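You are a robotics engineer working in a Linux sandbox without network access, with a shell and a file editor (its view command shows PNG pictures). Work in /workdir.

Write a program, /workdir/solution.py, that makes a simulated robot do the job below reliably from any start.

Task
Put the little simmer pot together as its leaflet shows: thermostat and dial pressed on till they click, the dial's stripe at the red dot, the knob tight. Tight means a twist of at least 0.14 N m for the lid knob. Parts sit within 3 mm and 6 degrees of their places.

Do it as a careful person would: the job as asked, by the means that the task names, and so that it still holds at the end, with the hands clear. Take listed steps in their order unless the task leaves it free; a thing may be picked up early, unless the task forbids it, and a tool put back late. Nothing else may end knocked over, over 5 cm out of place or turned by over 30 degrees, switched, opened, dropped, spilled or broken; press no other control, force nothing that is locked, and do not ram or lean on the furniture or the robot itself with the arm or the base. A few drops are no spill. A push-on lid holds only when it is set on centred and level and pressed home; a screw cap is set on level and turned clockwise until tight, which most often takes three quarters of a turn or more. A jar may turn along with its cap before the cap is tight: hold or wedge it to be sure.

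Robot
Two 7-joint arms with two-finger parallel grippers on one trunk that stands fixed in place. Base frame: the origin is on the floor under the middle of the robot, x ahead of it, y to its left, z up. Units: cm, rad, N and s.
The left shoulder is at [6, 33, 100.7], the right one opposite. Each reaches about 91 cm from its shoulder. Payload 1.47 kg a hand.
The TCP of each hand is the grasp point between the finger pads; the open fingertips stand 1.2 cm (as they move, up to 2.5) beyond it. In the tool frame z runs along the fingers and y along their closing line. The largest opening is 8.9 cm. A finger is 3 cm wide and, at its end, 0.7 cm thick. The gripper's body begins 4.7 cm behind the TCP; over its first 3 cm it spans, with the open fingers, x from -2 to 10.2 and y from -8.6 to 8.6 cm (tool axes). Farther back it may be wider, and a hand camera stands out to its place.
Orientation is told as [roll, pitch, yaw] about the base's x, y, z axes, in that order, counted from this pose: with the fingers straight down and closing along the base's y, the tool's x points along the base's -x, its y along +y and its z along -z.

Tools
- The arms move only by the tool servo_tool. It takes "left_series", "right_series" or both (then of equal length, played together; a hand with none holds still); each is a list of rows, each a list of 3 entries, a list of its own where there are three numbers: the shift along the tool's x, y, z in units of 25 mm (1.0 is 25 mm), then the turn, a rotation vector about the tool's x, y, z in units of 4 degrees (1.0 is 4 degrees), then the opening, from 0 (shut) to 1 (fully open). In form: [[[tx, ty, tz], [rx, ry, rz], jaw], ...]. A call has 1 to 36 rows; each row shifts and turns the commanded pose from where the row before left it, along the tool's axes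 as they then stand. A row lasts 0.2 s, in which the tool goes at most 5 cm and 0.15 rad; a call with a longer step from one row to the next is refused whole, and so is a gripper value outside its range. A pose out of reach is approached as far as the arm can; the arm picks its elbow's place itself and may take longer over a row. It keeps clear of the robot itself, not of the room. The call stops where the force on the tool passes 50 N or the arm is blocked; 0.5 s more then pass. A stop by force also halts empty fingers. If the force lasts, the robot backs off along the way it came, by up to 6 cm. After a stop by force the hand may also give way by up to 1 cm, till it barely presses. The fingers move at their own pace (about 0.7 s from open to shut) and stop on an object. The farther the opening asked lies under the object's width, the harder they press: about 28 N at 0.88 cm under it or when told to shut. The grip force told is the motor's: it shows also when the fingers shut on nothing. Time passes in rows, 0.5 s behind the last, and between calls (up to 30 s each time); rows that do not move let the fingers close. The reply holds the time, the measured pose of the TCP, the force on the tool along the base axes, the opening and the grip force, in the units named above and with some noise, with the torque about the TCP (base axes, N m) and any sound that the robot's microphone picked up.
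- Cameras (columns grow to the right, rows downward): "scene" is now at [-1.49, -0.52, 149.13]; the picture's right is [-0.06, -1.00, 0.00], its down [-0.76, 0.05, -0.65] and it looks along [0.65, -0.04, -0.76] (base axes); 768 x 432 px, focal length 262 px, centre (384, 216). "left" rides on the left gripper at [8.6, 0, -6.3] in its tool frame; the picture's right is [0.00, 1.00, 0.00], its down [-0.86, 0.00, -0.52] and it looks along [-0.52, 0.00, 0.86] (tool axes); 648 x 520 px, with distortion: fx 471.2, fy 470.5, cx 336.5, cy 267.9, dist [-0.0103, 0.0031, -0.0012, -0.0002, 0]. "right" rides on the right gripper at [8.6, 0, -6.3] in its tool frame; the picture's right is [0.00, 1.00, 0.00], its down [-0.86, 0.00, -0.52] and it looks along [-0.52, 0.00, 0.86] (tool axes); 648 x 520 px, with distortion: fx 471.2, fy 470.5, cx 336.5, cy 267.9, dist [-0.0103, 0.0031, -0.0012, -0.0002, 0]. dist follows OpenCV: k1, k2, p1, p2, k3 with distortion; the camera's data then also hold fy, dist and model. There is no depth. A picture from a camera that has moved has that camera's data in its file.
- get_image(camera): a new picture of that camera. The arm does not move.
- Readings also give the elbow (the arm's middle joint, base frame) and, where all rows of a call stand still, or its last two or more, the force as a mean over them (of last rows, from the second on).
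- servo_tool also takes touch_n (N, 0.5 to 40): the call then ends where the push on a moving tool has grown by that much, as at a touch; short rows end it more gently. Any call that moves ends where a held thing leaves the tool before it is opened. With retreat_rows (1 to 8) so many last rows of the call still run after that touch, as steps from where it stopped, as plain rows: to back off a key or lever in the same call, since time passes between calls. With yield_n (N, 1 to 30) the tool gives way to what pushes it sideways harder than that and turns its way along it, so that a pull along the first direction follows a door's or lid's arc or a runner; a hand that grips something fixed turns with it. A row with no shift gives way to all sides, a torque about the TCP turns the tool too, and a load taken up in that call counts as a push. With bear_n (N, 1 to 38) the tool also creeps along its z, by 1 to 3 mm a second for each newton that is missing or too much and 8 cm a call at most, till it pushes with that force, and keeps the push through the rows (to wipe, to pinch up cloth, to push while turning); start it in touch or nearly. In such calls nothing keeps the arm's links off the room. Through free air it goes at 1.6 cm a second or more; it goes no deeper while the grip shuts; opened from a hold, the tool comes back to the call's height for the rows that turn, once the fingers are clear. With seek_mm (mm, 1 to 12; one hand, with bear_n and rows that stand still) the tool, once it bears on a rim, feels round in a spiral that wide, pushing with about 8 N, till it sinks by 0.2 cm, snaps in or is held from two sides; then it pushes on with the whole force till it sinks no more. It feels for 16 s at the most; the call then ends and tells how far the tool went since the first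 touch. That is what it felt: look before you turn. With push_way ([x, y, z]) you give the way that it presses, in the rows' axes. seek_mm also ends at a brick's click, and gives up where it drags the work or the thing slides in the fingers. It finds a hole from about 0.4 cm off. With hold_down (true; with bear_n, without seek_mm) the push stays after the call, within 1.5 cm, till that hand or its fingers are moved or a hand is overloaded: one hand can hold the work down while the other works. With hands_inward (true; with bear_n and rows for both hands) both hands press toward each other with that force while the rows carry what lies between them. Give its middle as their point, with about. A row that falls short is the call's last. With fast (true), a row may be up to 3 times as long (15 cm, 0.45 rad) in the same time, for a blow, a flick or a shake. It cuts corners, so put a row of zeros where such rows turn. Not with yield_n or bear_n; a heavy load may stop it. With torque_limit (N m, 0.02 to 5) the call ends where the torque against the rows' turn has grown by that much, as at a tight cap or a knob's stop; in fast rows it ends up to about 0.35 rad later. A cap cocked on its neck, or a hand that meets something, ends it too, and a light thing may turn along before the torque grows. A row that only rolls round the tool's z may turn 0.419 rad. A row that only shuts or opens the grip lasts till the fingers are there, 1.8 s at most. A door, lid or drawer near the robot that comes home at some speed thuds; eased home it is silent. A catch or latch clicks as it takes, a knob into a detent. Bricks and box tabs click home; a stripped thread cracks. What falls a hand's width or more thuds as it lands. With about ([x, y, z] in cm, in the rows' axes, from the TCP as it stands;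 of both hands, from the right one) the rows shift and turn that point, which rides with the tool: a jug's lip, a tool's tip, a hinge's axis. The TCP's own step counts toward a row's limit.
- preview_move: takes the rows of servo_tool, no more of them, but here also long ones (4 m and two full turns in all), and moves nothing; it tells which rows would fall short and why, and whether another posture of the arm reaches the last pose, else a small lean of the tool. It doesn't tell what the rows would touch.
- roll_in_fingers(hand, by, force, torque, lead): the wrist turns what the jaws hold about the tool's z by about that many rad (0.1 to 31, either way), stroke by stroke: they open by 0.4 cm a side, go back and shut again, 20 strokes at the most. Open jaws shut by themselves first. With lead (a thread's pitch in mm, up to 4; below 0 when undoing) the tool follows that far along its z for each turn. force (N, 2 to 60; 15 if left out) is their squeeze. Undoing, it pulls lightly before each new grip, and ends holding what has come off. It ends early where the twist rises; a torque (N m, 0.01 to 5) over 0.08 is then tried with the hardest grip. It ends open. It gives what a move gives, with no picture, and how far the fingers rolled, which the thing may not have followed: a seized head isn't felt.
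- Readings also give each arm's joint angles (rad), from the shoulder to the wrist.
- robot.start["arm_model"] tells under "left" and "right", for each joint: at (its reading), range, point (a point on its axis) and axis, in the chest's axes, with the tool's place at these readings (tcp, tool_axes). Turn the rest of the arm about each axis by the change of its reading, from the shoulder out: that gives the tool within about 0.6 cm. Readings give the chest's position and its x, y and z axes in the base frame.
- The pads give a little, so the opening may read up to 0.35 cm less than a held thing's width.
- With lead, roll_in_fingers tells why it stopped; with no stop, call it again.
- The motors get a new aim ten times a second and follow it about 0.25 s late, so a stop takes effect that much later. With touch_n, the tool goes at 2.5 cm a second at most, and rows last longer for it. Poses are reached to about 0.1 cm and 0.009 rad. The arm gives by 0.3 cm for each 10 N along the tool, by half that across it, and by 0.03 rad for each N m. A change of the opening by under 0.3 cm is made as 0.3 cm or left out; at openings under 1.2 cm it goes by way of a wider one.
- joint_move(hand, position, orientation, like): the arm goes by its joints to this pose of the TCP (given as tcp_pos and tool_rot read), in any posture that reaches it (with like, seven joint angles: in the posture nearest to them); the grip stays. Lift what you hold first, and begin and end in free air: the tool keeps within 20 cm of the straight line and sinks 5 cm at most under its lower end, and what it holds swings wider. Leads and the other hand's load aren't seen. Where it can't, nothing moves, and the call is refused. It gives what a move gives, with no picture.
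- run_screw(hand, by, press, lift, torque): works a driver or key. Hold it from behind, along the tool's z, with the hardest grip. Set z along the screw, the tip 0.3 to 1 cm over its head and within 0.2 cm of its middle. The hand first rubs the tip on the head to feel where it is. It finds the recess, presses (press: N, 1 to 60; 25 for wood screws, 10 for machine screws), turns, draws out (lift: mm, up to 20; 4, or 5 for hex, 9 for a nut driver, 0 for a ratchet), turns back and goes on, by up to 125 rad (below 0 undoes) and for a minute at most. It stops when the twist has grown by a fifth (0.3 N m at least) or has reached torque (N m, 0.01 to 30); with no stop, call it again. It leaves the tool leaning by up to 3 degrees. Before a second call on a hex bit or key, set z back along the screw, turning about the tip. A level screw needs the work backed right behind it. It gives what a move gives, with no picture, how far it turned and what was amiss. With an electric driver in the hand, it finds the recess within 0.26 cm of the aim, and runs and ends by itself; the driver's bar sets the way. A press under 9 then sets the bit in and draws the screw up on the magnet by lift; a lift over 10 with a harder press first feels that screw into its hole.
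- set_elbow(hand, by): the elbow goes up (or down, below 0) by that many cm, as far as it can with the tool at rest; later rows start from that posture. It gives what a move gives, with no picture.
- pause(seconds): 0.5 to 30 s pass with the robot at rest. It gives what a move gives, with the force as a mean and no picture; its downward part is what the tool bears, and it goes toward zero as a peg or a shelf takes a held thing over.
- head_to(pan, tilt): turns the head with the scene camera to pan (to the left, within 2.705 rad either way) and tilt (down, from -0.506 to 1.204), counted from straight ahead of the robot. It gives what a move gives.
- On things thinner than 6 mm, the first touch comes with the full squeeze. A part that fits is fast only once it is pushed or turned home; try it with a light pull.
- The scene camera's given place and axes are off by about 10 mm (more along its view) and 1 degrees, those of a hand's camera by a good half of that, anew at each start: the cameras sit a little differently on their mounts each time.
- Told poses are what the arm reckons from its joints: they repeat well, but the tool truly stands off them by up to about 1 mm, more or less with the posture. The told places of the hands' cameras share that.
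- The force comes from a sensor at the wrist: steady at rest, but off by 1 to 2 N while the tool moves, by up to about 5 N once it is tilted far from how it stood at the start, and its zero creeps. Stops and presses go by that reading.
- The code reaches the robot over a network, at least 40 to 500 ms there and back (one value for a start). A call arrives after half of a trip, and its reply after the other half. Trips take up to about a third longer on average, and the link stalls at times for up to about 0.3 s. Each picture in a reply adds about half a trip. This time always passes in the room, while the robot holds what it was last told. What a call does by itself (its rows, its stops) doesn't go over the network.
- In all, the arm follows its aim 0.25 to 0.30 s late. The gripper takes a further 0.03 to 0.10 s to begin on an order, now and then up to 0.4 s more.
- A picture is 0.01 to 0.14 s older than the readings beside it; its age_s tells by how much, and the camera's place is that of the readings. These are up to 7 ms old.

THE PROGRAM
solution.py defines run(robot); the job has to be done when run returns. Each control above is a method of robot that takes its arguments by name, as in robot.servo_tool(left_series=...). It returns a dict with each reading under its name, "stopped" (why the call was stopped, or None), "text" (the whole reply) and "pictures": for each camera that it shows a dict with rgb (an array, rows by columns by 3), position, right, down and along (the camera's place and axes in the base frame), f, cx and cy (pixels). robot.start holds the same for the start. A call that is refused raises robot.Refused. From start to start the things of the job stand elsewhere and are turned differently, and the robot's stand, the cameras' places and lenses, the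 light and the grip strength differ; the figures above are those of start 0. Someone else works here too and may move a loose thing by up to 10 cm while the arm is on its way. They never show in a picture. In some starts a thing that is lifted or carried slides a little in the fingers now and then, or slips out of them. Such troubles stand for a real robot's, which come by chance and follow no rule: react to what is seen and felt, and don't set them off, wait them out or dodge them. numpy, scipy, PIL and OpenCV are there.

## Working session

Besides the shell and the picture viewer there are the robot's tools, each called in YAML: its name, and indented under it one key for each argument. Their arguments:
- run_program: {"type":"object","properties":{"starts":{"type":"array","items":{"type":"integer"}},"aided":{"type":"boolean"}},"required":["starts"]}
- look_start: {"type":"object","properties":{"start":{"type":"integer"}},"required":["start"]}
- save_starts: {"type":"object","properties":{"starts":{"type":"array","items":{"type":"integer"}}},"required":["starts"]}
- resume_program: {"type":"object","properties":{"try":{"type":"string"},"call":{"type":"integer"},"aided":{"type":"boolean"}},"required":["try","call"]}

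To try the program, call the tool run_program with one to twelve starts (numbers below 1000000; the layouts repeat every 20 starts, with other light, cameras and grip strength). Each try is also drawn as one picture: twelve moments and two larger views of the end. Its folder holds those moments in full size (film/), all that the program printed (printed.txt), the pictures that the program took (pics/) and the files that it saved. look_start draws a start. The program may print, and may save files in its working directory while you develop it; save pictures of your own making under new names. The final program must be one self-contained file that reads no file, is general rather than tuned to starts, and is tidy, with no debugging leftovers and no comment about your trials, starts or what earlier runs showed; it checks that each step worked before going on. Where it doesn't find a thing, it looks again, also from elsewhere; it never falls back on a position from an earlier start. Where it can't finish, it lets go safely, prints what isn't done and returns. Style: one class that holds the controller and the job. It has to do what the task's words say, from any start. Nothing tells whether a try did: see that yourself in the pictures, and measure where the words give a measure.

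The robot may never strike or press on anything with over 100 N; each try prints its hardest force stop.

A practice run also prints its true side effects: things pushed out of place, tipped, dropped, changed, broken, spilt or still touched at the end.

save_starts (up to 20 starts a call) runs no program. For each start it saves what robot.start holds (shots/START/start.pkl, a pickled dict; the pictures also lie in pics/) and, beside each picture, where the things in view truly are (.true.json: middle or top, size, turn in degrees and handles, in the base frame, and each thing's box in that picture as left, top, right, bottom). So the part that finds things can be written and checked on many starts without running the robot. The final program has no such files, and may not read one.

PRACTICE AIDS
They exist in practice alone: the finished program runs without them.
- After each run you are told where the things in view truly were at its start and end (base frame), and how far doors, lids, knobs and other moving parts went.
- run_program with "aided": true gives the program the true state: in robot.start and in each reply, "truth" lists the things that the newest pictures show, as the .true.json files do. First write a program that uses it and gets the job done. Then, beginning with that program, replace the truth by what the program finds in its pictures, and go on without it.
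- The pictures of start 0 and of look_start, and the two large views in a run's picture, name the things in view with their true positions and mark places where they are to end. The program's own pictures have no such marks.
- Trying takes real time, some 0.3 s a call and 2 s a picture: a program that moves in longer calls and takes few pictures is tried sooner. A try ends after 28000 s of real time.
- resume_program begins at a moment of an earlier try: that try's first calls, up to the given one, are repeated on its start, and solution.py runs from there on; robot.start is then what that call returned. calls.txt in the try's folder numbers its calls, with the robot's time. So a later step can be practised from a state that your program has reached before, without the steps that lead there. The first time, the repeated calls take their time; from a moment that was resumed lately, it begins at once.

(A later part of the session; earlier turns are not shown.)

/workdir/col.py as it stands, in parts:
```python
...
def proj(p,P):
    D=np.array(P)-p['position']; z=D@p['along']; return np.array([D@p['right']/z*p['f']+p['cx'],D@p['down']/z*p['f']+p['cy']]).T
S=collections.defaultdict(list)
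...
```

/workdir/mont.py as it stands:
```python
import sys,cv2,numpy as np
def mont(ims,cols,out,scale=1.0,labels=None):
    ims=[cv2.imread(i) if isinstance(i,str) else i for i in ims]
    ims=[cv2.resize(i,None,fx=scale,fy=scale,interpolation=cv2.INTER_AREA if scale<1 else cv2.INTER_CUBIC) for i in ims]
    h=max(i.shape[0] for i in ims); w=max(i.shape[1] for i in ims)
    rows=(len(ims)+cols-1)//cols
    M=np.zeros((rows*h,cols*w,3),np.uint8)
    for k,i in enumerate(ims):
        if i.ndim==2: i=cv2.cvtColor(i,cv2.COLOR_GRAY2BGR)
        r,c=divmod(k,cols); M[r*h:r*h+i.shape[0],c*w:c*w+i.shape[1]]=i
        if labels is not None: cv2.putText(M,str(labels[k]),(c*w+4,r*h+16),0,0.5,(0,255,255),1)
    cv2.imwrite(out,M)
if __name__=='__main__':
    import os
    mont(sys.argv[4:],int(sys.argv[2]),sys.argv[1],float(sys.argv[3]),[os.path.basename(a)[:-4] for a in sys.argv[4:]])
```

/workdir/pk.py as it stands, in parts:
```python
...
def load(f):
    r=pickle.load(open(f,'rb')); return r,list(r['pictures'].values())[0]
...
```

```bash
mkdir -p /workdir/src; cd /workdir; cat > src/a_geom.py <<'E'
"""Puts the little simmer pot together in the order of its leaflet.

Every part is known by its shape.  The shapes are fitted to the edges in the hand cameras' pictures to
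find the parts on the table, in the fingers and on the pot, and they serve to keep the hands clear.
Lengths are in cm, angles in rad, poses are 4 x 4 matrices.  A hand's pose has its origin at the TCP, z
pointing back along the fingers, y along their closing line and x away from the camera.
"""
from itertools import product
from types import SimpleNamespace as Record

import cv2
import numpy as np
from numpy import pi
from numpy.linalg import inv, norm
from scipy.optimize import least_squares
from scipy.spatial.transform import Rotation

# ---------------------------------------------------------------------------------------------- poses


def wrap(angle, period=2 * pi):
    return (angle + period / 2) % period - period / 2


def frame(position=(0, 0, 0), yaw=0.0, pitch=0.0, roll=0.0):
    (cy, cp, cr), (sy, sp, sr) = np.cos([yaw, pitch, roll]), np.sin([yaw, pitch, roll])
    return np.array([[cy * cp, cy * sp * sr - sy * cr, cy * sp * cr + sy * sr, position[0]],
                     [sy * cp, sy * sp * sr + cy * cr, sy * sp * cr - cy * sr, position[1]],
                     [-sp, cp * sr, cp * cr, position[2]], [0, 0, 0, 1]])


def nudge(change):
    """The pose given by a shift and a rotation vector."""
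    pose = frame(change[:3])
    pose[:3, :3] = cv2.Rodrigues(np.array(change[3:], float))[0]
    return pose


def shifted(pose, x=0.0, y=0.0, z=0.0):
    return frame((x, y, z)) @ pose


def turn_of(pose):
    return Rotation.from_matrix(pose[:3, :3]).as_rotvec()


def heading(pose):
    return np.arctan2(-pose[0, 1], pose[1, 1])


def tilt(pose):
    return np.arccos(np.clip(pose[2, 2], -1, 1))


def apply(pose, points):
    return np.asarray(points, float) @ pose[:3, :3].T + pose[:3, 3]


def apart(a, b):
    """The level distance between two poses."""
    return norm(a[:2, 3] - b[:2, 3])


def polar(radius, angle):
    return radius * np.cos(angle), radius * np.sin(angle)


# --------------------------------------------------------------------------------------------- shapes
# A solid is a row: is it round, middle x, y, outer radius or half length, bore or half width, foot, top.
# An edge is a set of rows: point, tangent, outward direction of its rounding, radius of the rounding.


def tube(radius, foot, top, bore=0.0, at=(0, 0)):
    return [1, *at, radius, bore, foot, top]


def box(x0, x1, y0, y1, foot, top):
    return [0, (x0 + x1) / 2, (y0 + y1) / 2, abs(x1 - x0) / 2, abs(y1 - y0) / 2, foot, top]


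def ring(radius, z, rounding=0.0, up=1, at=(0, 0)):
    angles = np.linspace(0, 2 * pi, int(np.clip(radius * 42, 12, 96)), endpoint=False)
    out = np.c_[np.cos(angles), np.sin(angles), up + 0 * angles]
    points = out * (radius, radius, 0) + (*at, z) - out * rounding
    return np.c_[points, -out[:, 1], out[:, 0], 0 * angles, out, rounding + 0 * angles]


def line(a, b, rounding=0.0, out=(0, 0, 0)):
    """A straight edge; with a rounding but no outward direction, the two flanks of a rod."""
    a, b, out = np.array([a, b, out], float)
    count = int(np.clip(norm(b - a) / 0.17, 3, 20))
    points = a + np.outer((np.arange(count) + 0.5) / count, b - a) - out * rounding
    return np.c_[points, np.tile([*(b - a) / norm(b - a), *out, rounding], (count, 1))]


def flanks(radius, foot, top, at=(0, 0)):
    return line((*at, foot), (*at, top), radius)


def box_edges(x0, x1, y0, y1, foot, top, rounding=0.0):
    ends = np.sort([[x0, x1], [y0, y1], [foot, top]])
    edges = []
    for axis, i, j in product(range(3), (-1, 1), (-1, 1)):
        out, along = np.roll([0, i, j], axis), np.eye(3)[axis]
        middle = ends.mean(1) + out * (ends[:, 1] - ends[:, 0]) / 2
        half = along * (np.ptp(ends[axis]) / 2 - rounding)
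        edges.append(line(middle - half, middle + half, rounding, out))
    return np.vstack(edges)


def outline_at(x0, x1, y0, y1, z):
    corners = [(x0, y0, z), (x1, y0, z), (x1, y1, z), (x0, y1, z)]
    return np.vstack([line(corners[i - 1], corners[i]) for i in range(4)])


def distance(solids, points):
    """How far each point lies outside the nearest of the solids."""
    is_round, cx, cy, a, b, foot, top = solids.T[:, :, None]
    x, y, z = points[:, 0] - cx, points[:, 1] - cy, points[:, 2]
    radius = np.hypot(x, y)
    level = np.where(is_round, np.maximum(radius - a, np.where(b > 0, b - radius, -9)),
                     np.maximum(abs(x) - a, abs(y) - b))
    return np.maximum(level, np.maximum(foot - z, z - top)).min(0)


def hidden(solids, points, eye, grow):
    """Which of the points the solids, grown a little, hide from the eye."""
    is_round, cx, cy, a, b, foot, top = solids.T[:, :, None]
    x, y, z = points[:, 0] - cx, points[:, 1] - cy, points[:, 2]
    dx, dy, dz = (eye - points + 1e-7).T

    def slab(offset, rate, half):
        return -offset / rate - half / abs(rate), -offset / rate + half / abs(rate)

    def disc(radius):
        rate = dx * dx + dy * dy
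        middle = -(x * dx + y * dy) / rate
        half = np.sqrt(np.maximum(middle ** 2 - (x * x + y * y - radius ** 2) / rate, 0))
        return middle - half, middle + half

    high, outer, inner = slab(z - (foot + top) / 2, dz, (top - foot) / 2 + grow), disc(a + grow), disc(b - grow)
    long, wide = slab(x, dx, a + grow), slab(y, dy, b + grow)
    enter = np.maximum(np.maximum(high[0], 0), np.where(is_round, outer[0], np.maximum(long[0], wide[0])))
    leave = np.minimum(np.minimum(high[1], 1), np.where(is_round, outer[1], np.minimum(long[1], wide[1])))
    in_bore = (is_round > 0) & (b > 0) & (enter >= inner[0]) & (leave <= inner[1])
    return ((enter < leave) & ~in_bore).any(0)


E
cat > src/b_parts.py <<'E'
def shape(solids, rounds=(), marks=(), period=0.0, rims=(), rim_z=0.0, tint='grey', patch=(0, 0), **more):
    """A part: `rounds` are its edges that look alike at any turn, `marks` those that tell its turn, which
    repeats after `period`; `rims` are the radii of its circles at `rim_z`; `tint` is the colour of its
    body, seen around the circle `patch` (radius, z)."""
    solids = np.array(solids, float)
    rounds, marks = (np.vstack([np.zeros((0, 10)), *edges]) for edges in (rounds, marks))
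    edges = np.vstack([rounds, marks])
    return Record(solids=solids, rounds=rounds, marks=marks, edges=edges, period=period, rims=rims, rim_z=rim_z,
                  tint=tint, patch=patch, height=solids[:, 6].max(), radius=norm(edges[:, :2], axis=1).max(), **more)


POSTS = [polar(3.6, k * 2 * pi / 3) for k in range(3)]
DIAL_PIN = (-9.68, 0)
PINS = [(at, 2.85, 5.45) for at in POSTS] + [((0, 0), 2.85, 4.0), (DIAL_PIN, 2.1, 3.1)]

SHAPES = {
    'base': shape(
        [tube(7.66, 0, 2.06), tube(6.62, 0, 2.7), box(-13.45, -6, -3.85, 3.85, 0, 2.06)]
        + [tube(0.3, foot, top + 0.15, at=at) for at, foot, top in PINS]
        + [box(i * 0.475, i * 1.1, j * 7.2, j * 8.35, 0, 3.4) for i in (-1, 1) for j in (-1, 1)],
        rounds=[ring(7.66, 2.06), ring(7.66, 0), ring(6.62, 2.7), ring(6.62, 2.06)],
        marks=[box_edges(-13.45, -6, -3.85, 3.85, 0, 2.06, 0.25), ring(0.27, 2.12, at=(-11.6, 0))]
        + [flanks(0.3, foot + 0.3, top, at) for at, foot, top in PINS],
        period=2 * pi, rims=(7.66,), rim_z=1.8, patch=(5, 2.9)),
    'dial': shape(
        [tube(1.38, 0, 1.66), tube(1.24, 0, 1.8)],
        rounds=[ring(1.38, 1.8, 0.2), ring(1.38, 0), flanks(1.38, 0, 1.6)],
        marks=[outline_at(0, 1.36, -0.175, 0.175, 1.82)]
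        + [line((1.39, y, 0.3), (1.39, y, 1.7)) for y in (-0.175, 0.175)],
        period=2 * pi, rims=(1.38,), rim_z=1.4, tint='orange', patch=(1.1, 1.5)),
    'shield': shape(
        [tube(6.1, 0, 1.48, 5.8), tube(6.1, 0, 0.18, 1.1)],
        rounds=[ring(6.1, 1.48), ring(5.8, 1.48), ring(6.1, 0), ring(5.8, 0.18), ring(1.1, 0.18)],
        marks=[ring(0.37, 0.18, at=at) for at in POSTS],
        period=2 * pi / 3, rims=(6.1, 5.8), rim_z=1.48, tint='gold', patch=(2.4, 0.2)),
    'thermostat': shape(
        [tube(1.0, 0, 2.2), tube(0.9, 0, 2.6)],
        rounds=[ring(1.0, 0), ring(1.0, 2.2), ring(0.9, 2.6), flanks(1.0, 0, 2.2)],
        rims=(0.95,), rim_z=2.5, tint='blue', patch=(0.9, 1.1)),
    'spacer': shape(
        [tube(0.8, 0, 1.8, 0.36)],
        rounds=[ring(0.8, 1.8), ring(0.36, 1.8), ring(0.8, 0), flanks(0.8, 0, 1.8)],
        rims=(0.8, 0.36), rim_z=1.8, patch=(0.58, 1.8)),
    'plate': shape(
        [tube(5.6, 0, 2.1, 5.3), tube(5.6, 0, 0.7, 1.12)],
        rounds=[ring(5.6, 2.1), ring(5.3, 2.1), ring(5.6, 0), ring(5.3, 0.7), ring(1.12, 0.7)],
        marks=[ring(0.37, 0.7, at=at) for at in POSTS],
        period=2 * pi / 3, rims=(5.6, 5.3), rim_z=2.1, patch=(2.4, 0.7)),
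    'shell': shape(
        [tube(7.0, 0, 10.25, 6.7)]
        + [box(i * a, i * b, -w, w, foot, top) for i in (-1, 1)
           for a, b, w, foot, top in ((6.9, 8.55, 1.6, 7.1, 7.5), (7.7, 8.0, 1.2, 7.5, 9.35), (6.9, 8.2, 0.4, 0, 1.2))],
        rounds=[ring(7.0, 10.25), ring(6.7, 10.25), ring(7.0, 0), ring(6.7, 0), flanks(7.0, 0, 10.25)],
        marks=[box_edges(i * a, i * b, -w, w, foot, top) for i in (-1, 1)
               for a, b, w, foot, top in ((6.8, 8.55, 1.6, 7.1, 7.5), (7.7, 8.0, 1.2, 7.5, 9.35), (6.9, 8.2, 0.4, 0, 1.2))],
        period=pi, rims=(7.0, 6.7), rim_z=10.25, patch=(6.85, 10.25)),
    'handle': shape(
        [box(-1.83, -0.45, -1.65, 1.65, 0, 1.9), box(-0.48, 1.8, -2.05, 2.05, 0, 2.0)],
        marks=[box_edges(-1.83, -0.55, -1.65, 1.65, 0, 1.9), box_edges(-0.48, 1.8, -2.05, 2.05, 0, 2.0, 0.35),
               outline_at(-1.46, -0.96, -1.27, 1.27, 1.9)],
        period=2 * pi, rim_z=1.2, tint='dark', patch=(1.2, 1.5)),
    'crock': shape(
        [tube(7.38, 7.3, 7.8, 5.7), tube(6.0, 4, 7.8, 5.4), tube(5.0, 0, 4)],
        rounds=[ring(7.38, 7.8), ring(7.38, 7.3), ring(5.6, 7.9)],
        rims=(7.38, 5.65), rim_z=7.8, tint='dark', patch=(5.2, 7.5)),
    'lid': shape(
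        [tube(6.4, 0.6, 0.85, 5.16), tube(1.1, 2.4, 3.6), tube(0.3, 3.6, 4.8)],
        rounds=[ring(6.4, 0.85), ring(5.16, 0.85), ring(1.1, 3.6)],
        rims=(6.4, 5.16), rim_z=0.85, patch=(5.8, 0.85)),
    'knob': shape(
        [tube(1.6, 1.4, 2.46), tube(1.4, 1.4, 2.68), tube(1.05, 0, 1.4)],
        rounds=[ring(1.6, 2.46), ring(1.4, 2.68), ring(1.6, 1.4), ring(1.05, 0), flanks(1.6, 1.4, 2.46),
                flanks(1.05, 0, 1.4)],
        rims=(1.6,), rim_z=2.2, tint='dark', patch=(1.0, 2.6)),
}


def fingertip(width):
    """How far the fingertips stand beyond the TCP at an opening."""
    return np.sqrt(5.5 ** 2 - (width / 2 - 0.9035) ** 2) - 3.004


def hand_solids(width):
    """Finger plates, their backs and links, then body, the box on its back and camera."""
    tip, half = fingertip(width), width / 2
    fingers = [box(-x, x, side * half, side * (half + thick), foot, top) for side in (-1, 1)
               for x, thick, foot, top in ((1.5, 0.7, -tip, 4 - tip), (0.8, 1.3, 0.75 - tip, 3), (1, 2.8, 2.4, 4),
                                           (1, 4.3, 3.7, 7))]
    return np.array(fingers + [box(-3, 3, -4.7, 4.7, 4.6, 14), box(3, 5.3, -2, 2, 7.5, 12),
                               box(-10.2, -6.5, -1.8, 1.8, 4.7, 9)])


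E
cat > src/c_vision.py <<'E'
# --------------------------------------------------------------------------------------------- vision


def make_view(picture):
    """A picture freed of distortion, with its edge tensor, its colour classes and the told camera pose."""
    lens = np.array([[picture['f'], 0, picture['cx']], [0, picture.get('fy', picture['f']), picture['cy']], [0, 0, 1]])
    size = picture['rgb'].shape[1::-1]
    maps = cv2.initUndistortRectifyMap(lens, np.array(picture.get('dist', np.zeros(5))), None, lens, size, cv2.CV_32F)
    rgb = cv2.remap(picture['rgb'].astype(np.float32), *maps, cv2.INTER_CUBIC, borderMode=cv2.BORDER_REPLICATE)
    rgb = cv2.GaussianBlur(np.maximum(rgb, 0), (0, 0), 0.75)
    told = frame(picture['position'])
    told[:3, :3] = Rotation.from_matrix(np.c_[picture['right'], picture['down'], picture['along']]).as_matrix()
    log = np.log(cv2.GaussianBlur(rgb, (0, 0), 0.9) + 4)
    red, blue = log[..., 0] - log[..., 1], log[..., 2] - log[..., 1]
    wood = (red > 0.06) & (red < 0.38) & (blue < -0.11) & (blue > -0.75)
    light = log[..., 1] - np.median(log[..., 1][wood] if wood.any() else log[..., 1])
    grey = (abs(red) < 0.13) & (abs(blue) < 0.19)
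    tints = {'wood': wood, 'grey': grey, 'dark': grey & (light < -0.4), 'orange': (red > 0.4) & (blue < -0.45),
             'blue': (blue > 0.2) & (red < -0.12), 'gold': (red < 0.32) & ((blue < -0.5) | (rgb[..., 1] > 200))}
    tensor = edge_tensor(rgb)
    return Record(rgb=rgb, lens=lens, told=told, pose=told, tensor=tensor, field=edge_field(tensor), blockers=[],
                  tints={name: mask.astype(np.float32) for name, mask in tints.items()})


def edge_tensor(rgb):
    """Products of the colour gradients, relative to the local brightness."""
    bright = cv2.GaussianBlur(rgb.mean(2), (0, 0), 5)[..., None] + 30
    gx, gy = (cv2.Sobel(rgb, -1, *way) / (8 * bright) for way in ((1, 0), (0, 1)))
    return np.dstack([(gx * gx).mean(2), (gx * gy).mean(2), (gy * gy).mean(2)])


def edge_field(tensor):
    """Edge directions as doubled angles, of length near 1 on a clear edge and near 0 elsewhere."""
    xx, xy, yy = cv2.split(tensor)
    return np.dstack([xx - yy, 2 * xy]) / (xx + yy + FAINT_EDGE ** 2)[..., None]


FAINT_EDGE = 0.022


def doubled(normals):
    return np.stack([normals[..., 0] ** 2 - normals[..., 1] ** 2, 2 * normals[..., 0] * normals[..., 1]], -1)


def project(view, points):
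    seen = apply(inv(view.pose), points) @ view.lens.T
    return seen[..., :2] / np.maximum(seen[..., 2:], 0.5)


def on_level(view, pixel, z):
    """The point at height z that a pixel shows."""
    ray = view.pose[:3, :3] @ inv(view.lens) @ (*pixel, 1)
    return view.pose[:3, 3] + ray * (z - view.pose[2, 3]) / ray[2]


def sample(image, pixels):
    pixels = pixels.astype(np.float32)
    return cv2.remap(image, pixels[..., 0], pixels[..., 1], cv2.INTER_LINEAR)


def in_sight(view, points, blockers=()):
    pixels = project(view, points)
    seen = ((pixels > 4) & (pixels < np.array(view.rgb.shape[1::-1]) - 5)).all(1)
    for solids, pose in [*view.blockers, *blockers]:
        local = inv(pose)
        seen &= ~hidden(solids, apply(local, points), apply(local, view.pose[:3, 3]), 0.12)
    return seen


def contour(view, part, edges, pose, blockers=()):
    """The points of a part's edges that the view shows, in the part's frame, and their normals in the picture."""
    eye = apply(inv(pose), view.pose[:3, 3])
    side = np.cross(edges[:, 3:6], edges[:, :3] - eye)
    side /= norm(side, axis=1)[:, None]
    side, edges = np.vstack([side, -side[edges[:, 9] > 0]]), np.vstack([edges, edges[edges[:, 9] > 0]])
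    points, out, rounding = edges[:, :3] + side * edges[:, 9:], edges[:, 6:9], edges[:, 9]
    rod = ~out.any(1)
    seen = (rounding == 0) | rod | ((side * out).sum(1) > 0.93)
    seen &= ~hidden(part.solids, points, eye, -0.05 - np.where(rod, 0, 0.35 * rounding))
    seen &= in_sight(view, apply(pose, points), blockers)
    points, tangents = points[seen], edges[seen, 3:6]
    along = project(view, apply(pose, points + 0.01 * tangents)) - project(view, apply(pose, points))
    return points, along[:, ::-1] * (1, -1) / norm(along, axis=1)[:, None]


def match(view, pixels, normals, reach):
    """For each pixel, how far along its normal the best edge lies, and how clear that edge is."""
    steps = np.arange(-reach - 1, reach + 1.1, 0.5)
    xx, xy, yy = np.moveaxis(sample(view.tensor, pixels[:, None] + steps[:, None] * normals[:, None]), 2, 0)
    nx, ny = normals.T[:, :, None]
    power = xx * nx * nx + 2 * xy * nx * ny + yy * ny * ny
    strength = cv2.GaussianBlur(np.maximum(power, 0) / np.sqrt(xx + yy + 1e-9), (5, 1), 0.9)
    before, here, after = strength[:, :-2], strength[:, 1:-1], strength[:, 2:]
    clear = np.where((here > before) & (here >= after), here ** 2 / (here ** 2 + FAINT_EDGE ** 2), 0)
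    best = np.arange(len(pixels)), (clear * here ** 0.3 * np.exp(-(steps[1:-1] / reach) ** 2)).argmax(1)
    bend = np.minimum(before[best] - 2 * here[best] + after[best], -1e-9)
    return steps[1:-1][best[1]] + 0.25 * np.clip((before[best] - after[best]) / bend, -1, 1), clear[best]


def fit(view, part, pose, slack, pivot=None, blockers=(), edges=None, reaches=(4, 2.5, 1.5)):
    """Moves a part's pose onto the edges of the view.  `slack` tells how freely it may shift along and turn
    about the axes of `pivot`.  Returns the pose and the share of its visible edges that were found."""
    edges = part.edges if edges is None else edges
    pivot = frame(pose[:3, 3]) if pivot is None else pivot
    slack, change, score = np.array(slack, float), np.zeros(6), 0.0

    def posed(amounts):
        return pivot @ nudge(amounts * slack) @ inv(pivot) @ pose

    for reach in reaches:
        points, normals = contour(view, part, edges, posed(change), blockers)
        if len(points) < 12:
            return pose, 0.0

        def across(amounts):
            return (project(view, apply(posed(amounts), points)) * normals).sum(1)

        offsets, clear = match(view, project(view, apply(posed(change), points)), normals, reach)
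        start = across(change)
        slopes = np.array([across(change + step) - start for step in 0.01 * np.eye(6)]).T / 0.01
        step, miss = np.zeros(6), offsets
        for scale in (reach, reach / 2, reach / 3, reach / 3):
            weighted = slopes.T * clear / (1 + (miss / scale) ** 2) ** 2 / 2
            step = np.linalg.solve(weighted @ slopes + np.eye(6), weighted @ offsets - change)
            miss = offsets - slopes @ step
        change = change + step
        score = np.mean(clear * np.exp(-(miss / 1.3) ** 2))
    return posed(change), score


def search(view, part, edges, poses, reach, blockers=()):
    """Tries each pose with level shifts up to `reach`.  Returns (score, pose) pairs, the best first."""
    middle = poses[0] @ (0, 0, part.height / 2, 1)
    size = view.lens[0, 0] / norm(middle[:3] - view.pose[:3, 3])
    stride = max(1.0, reach * size / 8)
    steps = np.arange(-round(reach * size / stride), round(reach * size / stride) + 1) * stride
    shifts = np.array(list(product(steps, steps)))
    field = cv2.GaussianBlur(view.field, (0, 0), 0.6 * stride)
    found = []
    for pose in poses:
        points, normals = contour(view, part, edges, pose, blockers)
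        if len(points) > 5:
            pixels = project(view, apply(pose, points))
            scores = (sample(field, pixels + shifts[:, None]) * doubled(normals)).sum((1, 2)) / (len(points) + 6)
            moved = on_level(view, project(view, middle[:3]) + shifts[scores.argmax()], middle[2])
            found.append((scores.max(), shifted(pose, *(moved - middle[:3]))))
    return sorted(found, key=lambda pair: -pair[0])


def from_above(view, image, corner, cell, size, z):
    """The image laid on the level z, as a grid indexed [y, x] that begins at `corner`."""
    grid = np.array([[cell, 0, corner[0]], [0, cell, corner[1]], [0, 0, z], [0, 0, 1]])
    return cv2.warpPerspective(image, view.lens @ inv(view.pose)[:3] @ grid, size,
                               flags=cv2.INTER_LINEAR | cv2.WARP_INVERSE_MAP)


def candidates(view, part, z, area, by_rims, count):
    """The places within area (x0, x1, y0, y1) at level z that look most like the part's circles, or its colour."""
    cell = 0.1 if by_rims and part.radius < 3 else 0.2
    margin = part.radius + 1.5
    corner = np.array(area[::2]) - margin
    size = tuple(int((area[i + 1] - area[i] + 2 * margin) / cell) for i in (0, 2))
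    tint = from_above(view, view.tints[part.tint], corner, cell, size, z)
    if by_rims:
        blur = max(0.3, 0.4 * cell * view.lens[0, 0] / (view.pose[2, 3] - z))
        flat = from_above(view, cv2.GaussianBlur(view.rgb, (0, 0), blur), corner, cell, size, z)
        field = edge_field(edge_tensor(cv2.GaussianBlur(flat, (0, 0), 0.7)))
        offsets = np.stack(np.meshgrid(*2 * [np.arange(-int(margin / cell), int(margin / cell) + 1)]), -1) * cell
        radius = norm(offsets, axis=2) + 1e-9
        band = sum(np.exp(-((radius - rim) / cell) ** 2) / rim for rim in part.rims)
        kernel = doubled(offsets / radius[..., None]) * (band / band.sum())[..., None]
        score = sum(cv2.filter2D(field[..., i], -1, kernel[..., i]) for i in (0, 1))
        score *= np.minimum(0.4 + 4 * cv2.GaussianBlur(tint, (0, 0), part.radius / cell), 1)
    else:
        spread = 0.45 * part.radius / cell
        score = cv2.GaussianBlur(tint, (0, 0), spread) - cv2.GaussianBlur(tint, (0, 0), 2.5 * spread)
    span = int(1 / cell) * 2 + 1
    rows, columns = np.nonzero((score == cv2.dilate(score, np.ones((span, span)))) & (score > 0.14))
    places = corner + cell * np.c_[columns, rows][np.argsort(-score[rows, columns])]
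    return places[((places > area[::2]) & (places < area[1::2])).all(1)][:count]


ON_TABLE = (1, 1, 0, 0, 0, 0.3)


def settle_on_edges(view, part, pose, reach, blockers=(), turn_known=False):
    """Fits a part that rests near the pose, in any turn about the vertical."""
    middle = frame((pose @ (0, 0, part.height / 2, 1))[:3])
    upright = abs(pose[2, 2]) > 0.9

    def turned(about, period, step):
        angles = np.arange(-2, 3) * step if turn_known else np.arange(0, period, step)
        return [about @ frame(yaw=angle) @ inv(about) @ pose for angle in angles]

    if upright and len(part.rounds):
        for _, start in search(view, part, part.rounds, [pose], reach, blockers):
            pose, _ = fit(view, part, start, (1, 1, 0, 0, 0, 0), None, blockers, part.rounds)
        starts = [(0, pose)]
        if len(part.marks):
            step = 0.09 if part.radius < 3 else 0.035
            starts = search(view, part, part.marks, turned(frame(pose[:3, 3]), part.period, step), 0, blockers)[:2]
    else:
        starts = search(view, part, part.edges, turned(middle, 2 * pi, pi / 16), max(reach, 0.6), blockers)[:6]
    fits = [fit(view, part, start, ON_TABLE, None, blockers) for _, start in starts]
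    return max(fits, key=lambda pair: pair[1], default=(pose, 0.0))


def likeness(view, part, pose, blockers=()):
    """How much of the part is in sight, how much of it has its colour, and how much wood lies around it."""
    body = apply(pose, ring(*part.patch)[:, :3])
    rim = apply(pose, part.edges[:, :3])
    shown = in_sight(view, body, blockers)
    if not shown.any():
        return 0.0, 0.0, 0.0
    pixels = project(view, rim)
    hull = cv2.convexHull(np.vstack([pixels, project(view, body)]).astype(np.float32))[:, 0]
    around = np.zeros(view.rgb.shape[:2], np.uint8)
    cv2.polylines(around, [hull.astype(np.int32)], True, 1, 20)
    cv2.fillConvexPoly(around, hull.astype(np.int32), 0)
    tinted = sample(view.tints[part.tint], project(view, body[shown])[None]).mean()
    return in_sight(view, rim, blockers).mean(), tinted, view.tints['wood'][around > 0].sum() / (around.sum() + 1)


E
cat > dev.py <<'E'
import glob,pickle,os,time,sys
exec(''.join(open('/workdir/src/'+f).read() for f in ('a_geom.py','b_parts.py','c_vision.py')))
from mont import mont
np.set_printoptions(precision=2,suppress=True,linewidth=200)
def hpose(last,h):
    r,p,y=last[h+'_tool_rot']; return frame(last[h+'_tcp_pos'],y,p,r)
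def loadv(f,mount=None):
    r=pickle.load(open(f,'rb')); h,p=list(r['pictures'].items())[0]; v=make_view(p); v.hand=h; v.truth=r.get('truth'); v.file=f
    v.H=hpose(r['last'],h); v.w=r['last'][h+'_width']; v.blockers=[(hand_solids(v.w)[:8],v.H)]
    if mount is not None: v.pose=v.told@mount[h]
    return v
def draw(v,items,scale=2,crop=None,g=0.65):
    im=cv2.resize((255*(np.clip(v.rgb[...,::-1],0,255)/255)**g).astype('u1'),None,fx=scale,fy=scale,interpolation=cv2.INTER_CUBIC); A=[]
    for k,pose,*b in items:
        part=SHAPES[k]; P,n=contour(v,part,part.edges,pose,*b)
        if not len(P): continue
        px=project(v,apply(pose,P)); o,c=match(v,px,n,2); A.append(px)
        for p,oo,cc in zip(px,o,c): cv2.circle(im,tuple(np.round((p+0.5)*scale-0.5).astype(int)),1,(0,255,0) if abs(oo)<0.8 and cc>0.4 else (0,255,255) if cc>0.4 else (0,0,255),-1)
    if crop and A:
        A=np.vstack(A); lo=np.maximum(A.min(0)-12,0)*scale; hi=(A.max(0)+12)*scale; im=im[int(lo[1]):int(hi[1]),int(lo[0]):int(hi[0])]
        s=crop/max(im.shape); im=cv2.resize(im,None,fx=s,fy=s,interpolation=cv2.INTER_AREA)
    return im
def tpose(t):
    n=t['name'].split()[-1]; c=t['centre']; a=np.radians(t['yaw'])
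    if n=='base': return n,frame((c[0]-2.9*np.sin(a),c[1]+2.9*np.cos(a),74),a+pi/2)
    if t['tilt']>45: return n,frame((c[0],c[1],74),a)@frame((-1.3,0,1),pitch=pi/2)
    return n,frame((c[0],c[1],74),a+{'dial':-pi/2,'shield':pi/2,'plate':pi/2}.get(n,0))
E
cat > t1.py <<'E'
from dev import *
ims=[];lab=[];seen=set()
for f in sorted(glob.glob('runs/009_start2[08]/*.pkl')):
    n=f.split('_')[-1][:-4]; n='base' if n=='cal' else n
    if n not in SHAPES or n in seen: continue
    seen.add(n); v=loadv(f)
    k,P=min([tpose(t) for t in v.truth if n in t['name']],key=lambda kp:apart(kp[1],v.H))
    t=time.time(); Q,s=settle_on_edges(v,SHAPES[k],P,1.2); Q,s=fit(v,SHAPES[k],Q,(1,1,1,.02,.02,.3),reaches=(4,3,2,1.5))
    print(k,(Q-P)[:3,3],'%.1f'%np.degrees(wrap(heading(Q)-heading(P),SHAPES[k].period or 7)),'%.2f'%s,np.array(likeness(v,SHAPES[k],Q)),'%.2fs'%(time.time()-t))
    ims.append(draw(v,[(k,Q)],4 if SHAPES[k].radius<3 else 2,460)); lab.append(k)
mont(ims,4,'v/a.png',1,lab)
E
python3 t1.py
```

```text
base [-0.28  0.28  0.31] 0.7 0.52 [1.   1.   0.66] 0.16s
handle [ 0.15 -0.34 -0.05] 0.1 0.63 [1.   0.93 0.88] 0.07s
crock [ 0.14 -0.27  0.19] -2.1 0.54 [1.   0.76 0.91] 0.02s
lid [ 0.14 -0.23  0.38] -0.9 0.77 [1. 1. 1.] 0.02s
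knob [ 0.25 -0.28  0.1 ] 0.2 0.67 [1. 1. 1.] 0.01s
dial [ 0.12 -0.09  0.28] -0.8 0.70 [1.   0.92 0.77] 0.04s
spacer [ 0.05 -0.03  0.58] 1.6 0.83 [1.   1.   0.99] 0.01s
plate [0.3  0.27 0.1 ] 1.4 0.44 [1.   1.   0.61] 0.05s
shell [0.11 0.19 0.14] 0.2 0.42 [1.   1.   0.57] 0.09s
thermostat [ 0.08 -0.04  0.44] 0.7 0.80 [1.   0.99 0.9 ] 0.05sTraceback (most recent call last):
  File "/workdir/t1.py", line 7, in <module>
    k,P=min([tpose(t) for t in v.truth if n in t['name']],key=lambda kp:apart(kp[1],v.H))
        ~~~^^^^^^^^^^^^^^^^^^^^^^^^^^^^^^^^^^^^^^^^^^^^^^^^^^^^^^^^^^^^^^^^^^^^^^^^^^^^^^
ValueError: min() iterable argument is empty
```

View /workdir/v/a.png

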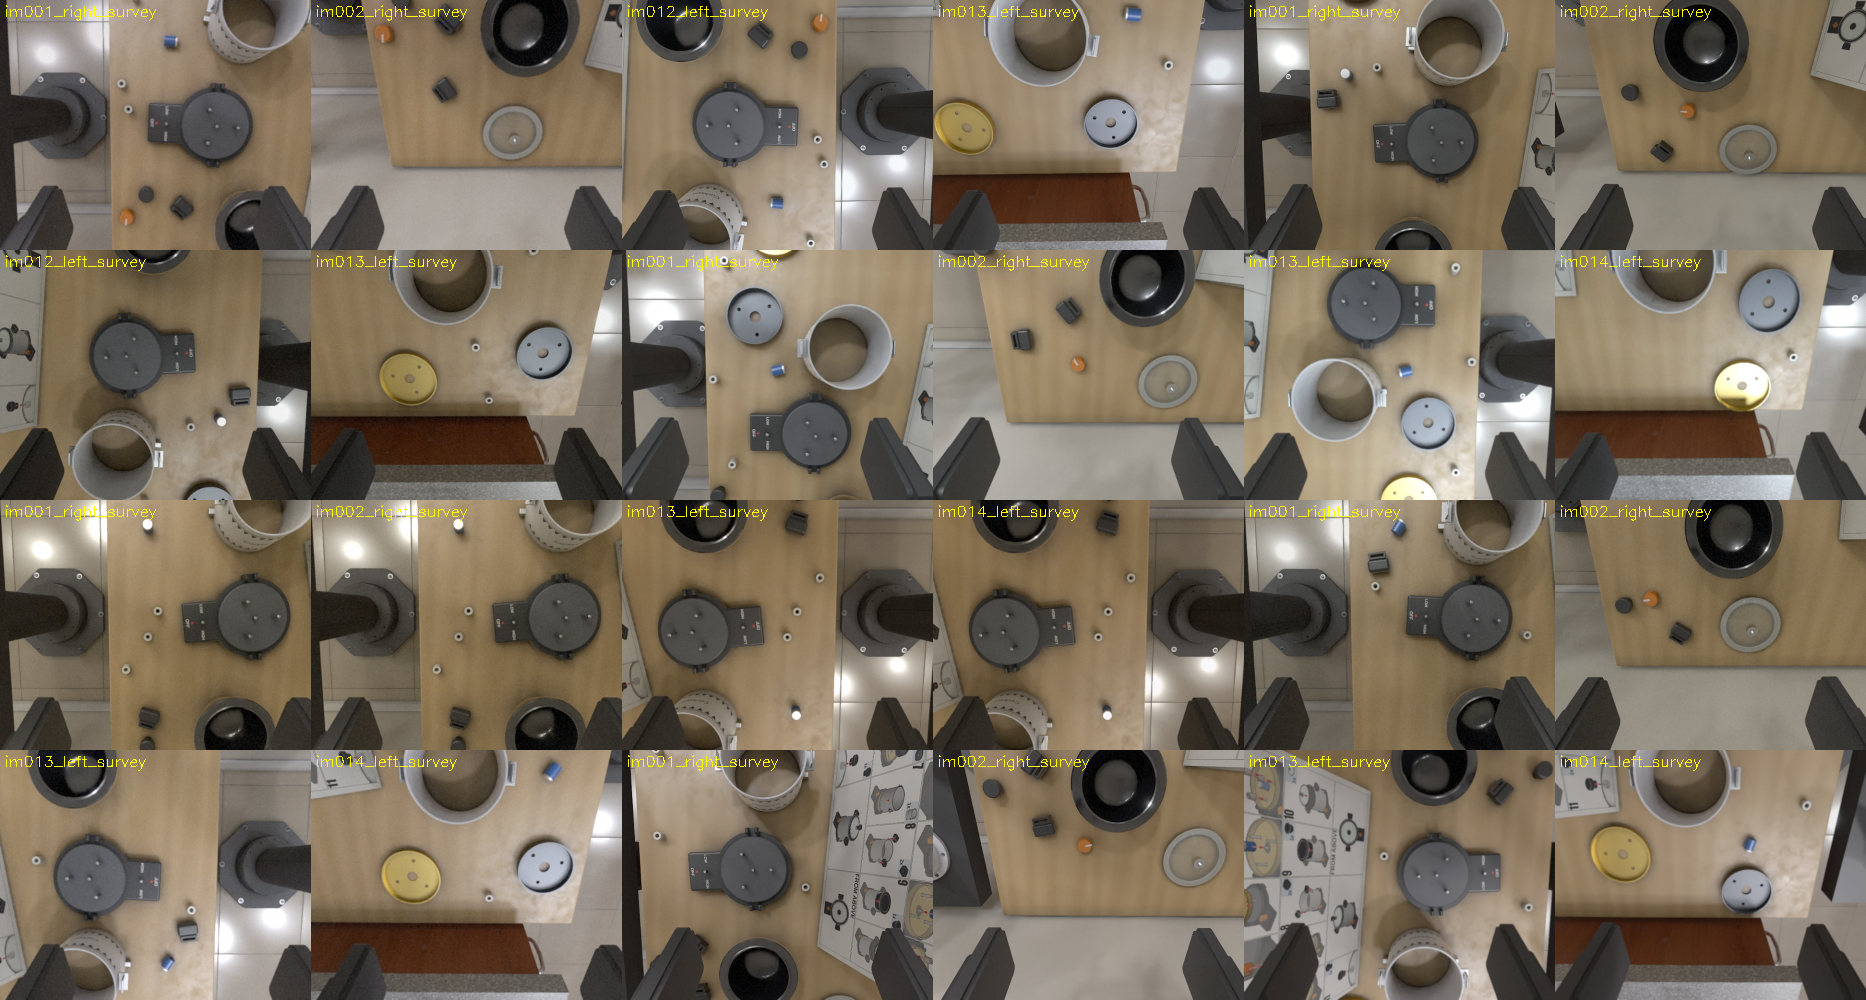

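```bash
cd /workdir; cat > tune.py <<'E'
from dev import *
import scipy.sparse as sp
def sil(edges,eye):
    side=np.cross(edges[:,3:6],edges[:,:3]-eye); side/=norm(side,axis=1)[:,None]
    side,edges=np.vstack([side,-side[edges[:,9]>0]]),np.vstack([edges,edges[edges[:,9]>0]])
    return edges[:,:3]+side*edges[:,9:]
def corr(v,part,pose,reach,bl=()):
    P,n=contour(v,part,part.edges,pose,bl)
    if len(P)<12: return None
    A=sil(part.edges,apply(inv(pose),v.pose[:3,3])); idx=np.array([np.abs(A-p).sum(1).argmin() for p in P])
    px=project(v,apply(pose,P)); o,c=match(v,px,n,reach); return idx,n,(px*n).sum(1)+o,c
def groups(parts): return np.concatenate([[i]*len(e) for i,e in enumerate(parts)])
def tune(make,par,sets,free_mount=False,reaches=(3,2,2,1.5,1.5),fix=(),names=None):
    "sets: list of Record(views,pose,mount)"
    keys=[k for k in par if k not in fix]; p0=dict(par); K=10 if free_mount else 3
    for reach in reaches:
        part=make(Record(**par)); pert=[make(Record(**{**par,k:par[k]+1e-5})) for k in keys]; Js=[];R=[];W=[];G=[]
        for si,s in enumerate(sets):
            for v in s.views:
                v.pose=v.told@s.mount; c=corr(v,part,s.pose,reach)
                if c is None: continue
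                idx,n,d,w=c
                def f(part,pose,mount):
                    v.pose=v.told@mount; return (project(v,apply(pose,sil(part.edges,apply(inv(pose),v.pose[:3,3]))[idx]))*n).sum(1)-d
                r=f(part,s.pose,s.mount); J=np.zeros((len(r),len(keys)+K*len(sets)))
                for i,q in enumerate(pert): J[:,i]=(f(q,s.pose,s.mount)-r)/1e-5
                for i in range(K): J[:,len(keys)+K*si+i]=(f(part,*step(s,np.eye(10)[i]*1e-5))-r)/1e-5
                v.pose=v.told@s.mount; Js.append(J);R.append(r);W.append(w)
        J,r,w=np.vstack(Js),np.concatenate(R),np.concatenate(W); x=np.zeros(J.shape[1]); pr=np.r_[np.full(len(keys),100.),np.full(K*len(sets),1.)]
        for it in range(5):
            ww=w/(1+((r+J@x)/(reach/2.5))**2)**2; x=-np.linalg.solve((J.T*ww)@J+np.diag(pr),(J.T*ww)@r)
        for k,d in zip(keys,x): par[k]+=d
        for si,s in enumerate(sets): s.pose,s.mount=step(s,np.r_[x[len(keys)+K*si:][:K],np.zeros(10-K)])
    for s in sets:
        for v in s.views: v.pose=v.told@s.mount
    print(' '.join('%s=%.3f(%+.2f)'%(k,par[k],par[k]-p0[k]) for k in keys),'| med %.2f'%np.median(abs(r+J@x)[w>0.4]),'score %.2f'%np.mean(w*np.exp(-((r+J@x)/1.3)**2)))
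    return make(Record(**par))
def step(s,d):
    m=frame(s.pose[:3,3]); return m@frame((d[0],d[1],d[3]),d[2])@inv(m)@s.pose, s.mount@nudge(d[4:])
def calibrate(views,pose,part):
    x=np.zeros(10); s=Record(views=views,pose=pose,mount=np.eye(4)); obs=[]
    for v in views:
        Q,sc=settle_on_edges(v,part,pose,1.5,turn_known=True); Q,sc=fit(v,part,Q,(1,1,1,.03,.03,.3),reaches=(5,4,3,2,1.5))
        P,n=contour(v,part,part.edges,Q); px=project(v,apply(Q,P)); o,c=match(v,px,n,2); obs.append((v,P,n,(px*n).sum(1)+o,c))
    def res(x):
        pose,mount=step(s,x); out=[x[4:]/[.5,.5,.5,.02,.02,.02]]
        for v,P,n,d,c in obs: v.pose=v.told@mount; out.append(c*((project(v,apply(pose,P))*n).sum(1)-d))
        return np.concatenate(out)
    x=least_squares(res,least_squares(res,x).x,loss='cauchy').x; s.pose,s.mount=step(s,x); return s
E
cat > t2.py <<'E'
from tune import *
def base(p):
    pins=[(polar(p.rp,k*2*pi/3),2.85,5.45) for k in range(3)]+[((0,0),2.85,4.0),((p.xd,0),2.1,3.1)]
    return shape([tube(p.r, 0, p.h), tube(p.r2, 0, p.h2), box(p.x0, -6, -p.y, p.y, 0, p.hp)]+[tube(0.3, foot, top + 0.15, at=at) for at, foot, top in pins]
        + [box(i * p.f0, i * p.f1, j * p.g0, j * p.g1, 0, p.hf) for i in (-1, 1) for j in (-1, 1)],
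        rounds=[ring(p.r, p.h), ring(p.r, 0), ring(p.r2, p.h2), ring(p.r2, p.h)],
        marks=[box_edges(p.x0, -6, -p.y, p.y, 0, p.hp, p.fil), ring(p.rr, p.hp+0.03, at=(p.xr, 0))]+ [flanks(p.pin, foot + 0.3, top, at) for at, foot, top in pins]
        +[box_edges(i * p.f0, i * p.f1, j * p.g0, j * p.g1, p.zf, p.hf) for i in (-1, 1) for j in (-1, 1)],period=2*pi)
par=dict(r=7.66,h=2.06,r2=6.62,h2=2.7,x0=-13.45,y=3.85,hp=2.06,fil=0.25,rr=0.27,xr=-11.6,xd=-9.68,rp=3.6,pin=0.3,f0=0.475,f1=1.1,g0=7.2,g1=8.35,hf=3.4,zf=1.0)
sets=[]
for d in sorted(glob.glob('runs/009*'))+['runs/007_start18','runs/005_start7']:
    for h in('left','right'):
        fs=sorted(glob.glob(f'{d}/*{h}_cal.pkl')+glob.glob(f'{d}/*{h}_base.pkl'))
        if 'start33' in d: continue
        vs=[loadv(f) for f in fs]; P=[tpose(t)[1] for t in vs[0].truth if 'base' in t['name']][0]
        for v in vs: v.tints=None
        s=calibrate(vs,P,SHAPES['base']); s.true=P; s.name=(d,h); sets.append(s)
part=tune(base,par,sets,True)
for s in sets: print(s.name,(s.pose-s.true)[:3,3],'%.1f'%np.degrees(heading(s.pose)-heading(s.true)),s.mount[:3,3],np.degrees(turn_of(s.mount)))
pickle.dump({s.name:(s.mount,s.pose) for s in sets},open('mounts.pkl','wb'))
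SHAPES['base']=part; s=sets[-1]
mont([draw(s.views[i],[('base',s.pose)],3,900) for i in(9,13)],2,'v/a.png')
E
python3 t2.py
```

```text
r=7.700(+0.04) h=1.593(-0.47) r2=6.632(+0.01) h2=2.305(-0.40) x0=-13.355(+0.10) y=3.960(+0.11) hp=1.676(-0.38) fil=0.447(+0.20) rr=0.248(-0.02) xr=-11.655(-0.05) xd=-9.711(-0.03) rp=3.602(+0.00) pin=0.285(-0.01) f0=0.557(+0.08) f1=1.243(+0.14) g0=7.216(+0.02) g1=8.335(-0.02) hf=2.902(-0.50) zf=1.197(+0.20) | med 0.39 score 0.56
('runs/009_start20', 'left') [-0.02  0.2   1.06] 0.2 [ 0.28 -0.44 -0.23] [-0.71 -0.36  1.28]
('runs/009_start20', 'right') [-0.07 -0.09  0.5 ] 0.7 [-0.01  0.01  0.08] [ 0.71 -0.33 -0.27]
('runs/009_start28', 'left') [-0.06  0.03  0.49] 0.5 [0.38 0.12 0.2 ] [ 0.1   0.19 -0.08]
('runs/009_start28', 'right') [ 0.01 -0.01  0.5 ] 0.5 [-0.2  -0.13  0.16] [ 0.24 -0.7  -0.73]
('runs/009_start31', 'left') [0.02 0.1  0.54] 0.1 [ 0.51 -0.23  0.15] [-0.92  0.01  0.01]
('runs/009_start31', 'right') [-0.05 -0.    0.5 ] 0.2 [ 0.4   0.62 -0.39] [ 0.66  0.18 -0.49]
('runs/009_start35', 'left') [ 0.55 -0.07  0.53] -1.0 [-0.14  0.64 -0.16] [ 2.01 -0.6  -0.4 ]
('runs/009_start35', 'right') [-0.07 -0.15  0.45] -0.0 [0.07 0.27 0.56] [-0.07  0.58 -0.01]
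('runs/009_start36', 'left') [ 0.   -0.12  0.9 ] 1.2 [-0.09  0.42 -0.97] [ 0.03  0.55 -1.25]
('runs/009_start36', 'right') [-0.18 -0.02  0.51] 0.8 [-0.25 -0.01 -0.61] [-0.21 -0.12 -0.71]
('runs/007_start18', 'left') [-0.03 -0.04  0.45] 0.2 [-0.32  0.23  0.45] [-0.23 -0.13 -0.88]
('runs/007_start18', 'right') [-0.03  0.11  0.42] 0.1 [ 0.21 -0.39  0.32] [-0.08 -0.42 -0.7 ]
('runs/005_start7', 'left') [-0.04 -0.09  0.43] -0.1 [-0.26 -0.66 -0.04] [ 0.12 -0.19  0.34]
('runs/005_start7', 'right') [0.06 0.05 0.41] -0.4 [ 0.57 -0.44 -0.64] [-0.05 -0.21 -0.11]
```

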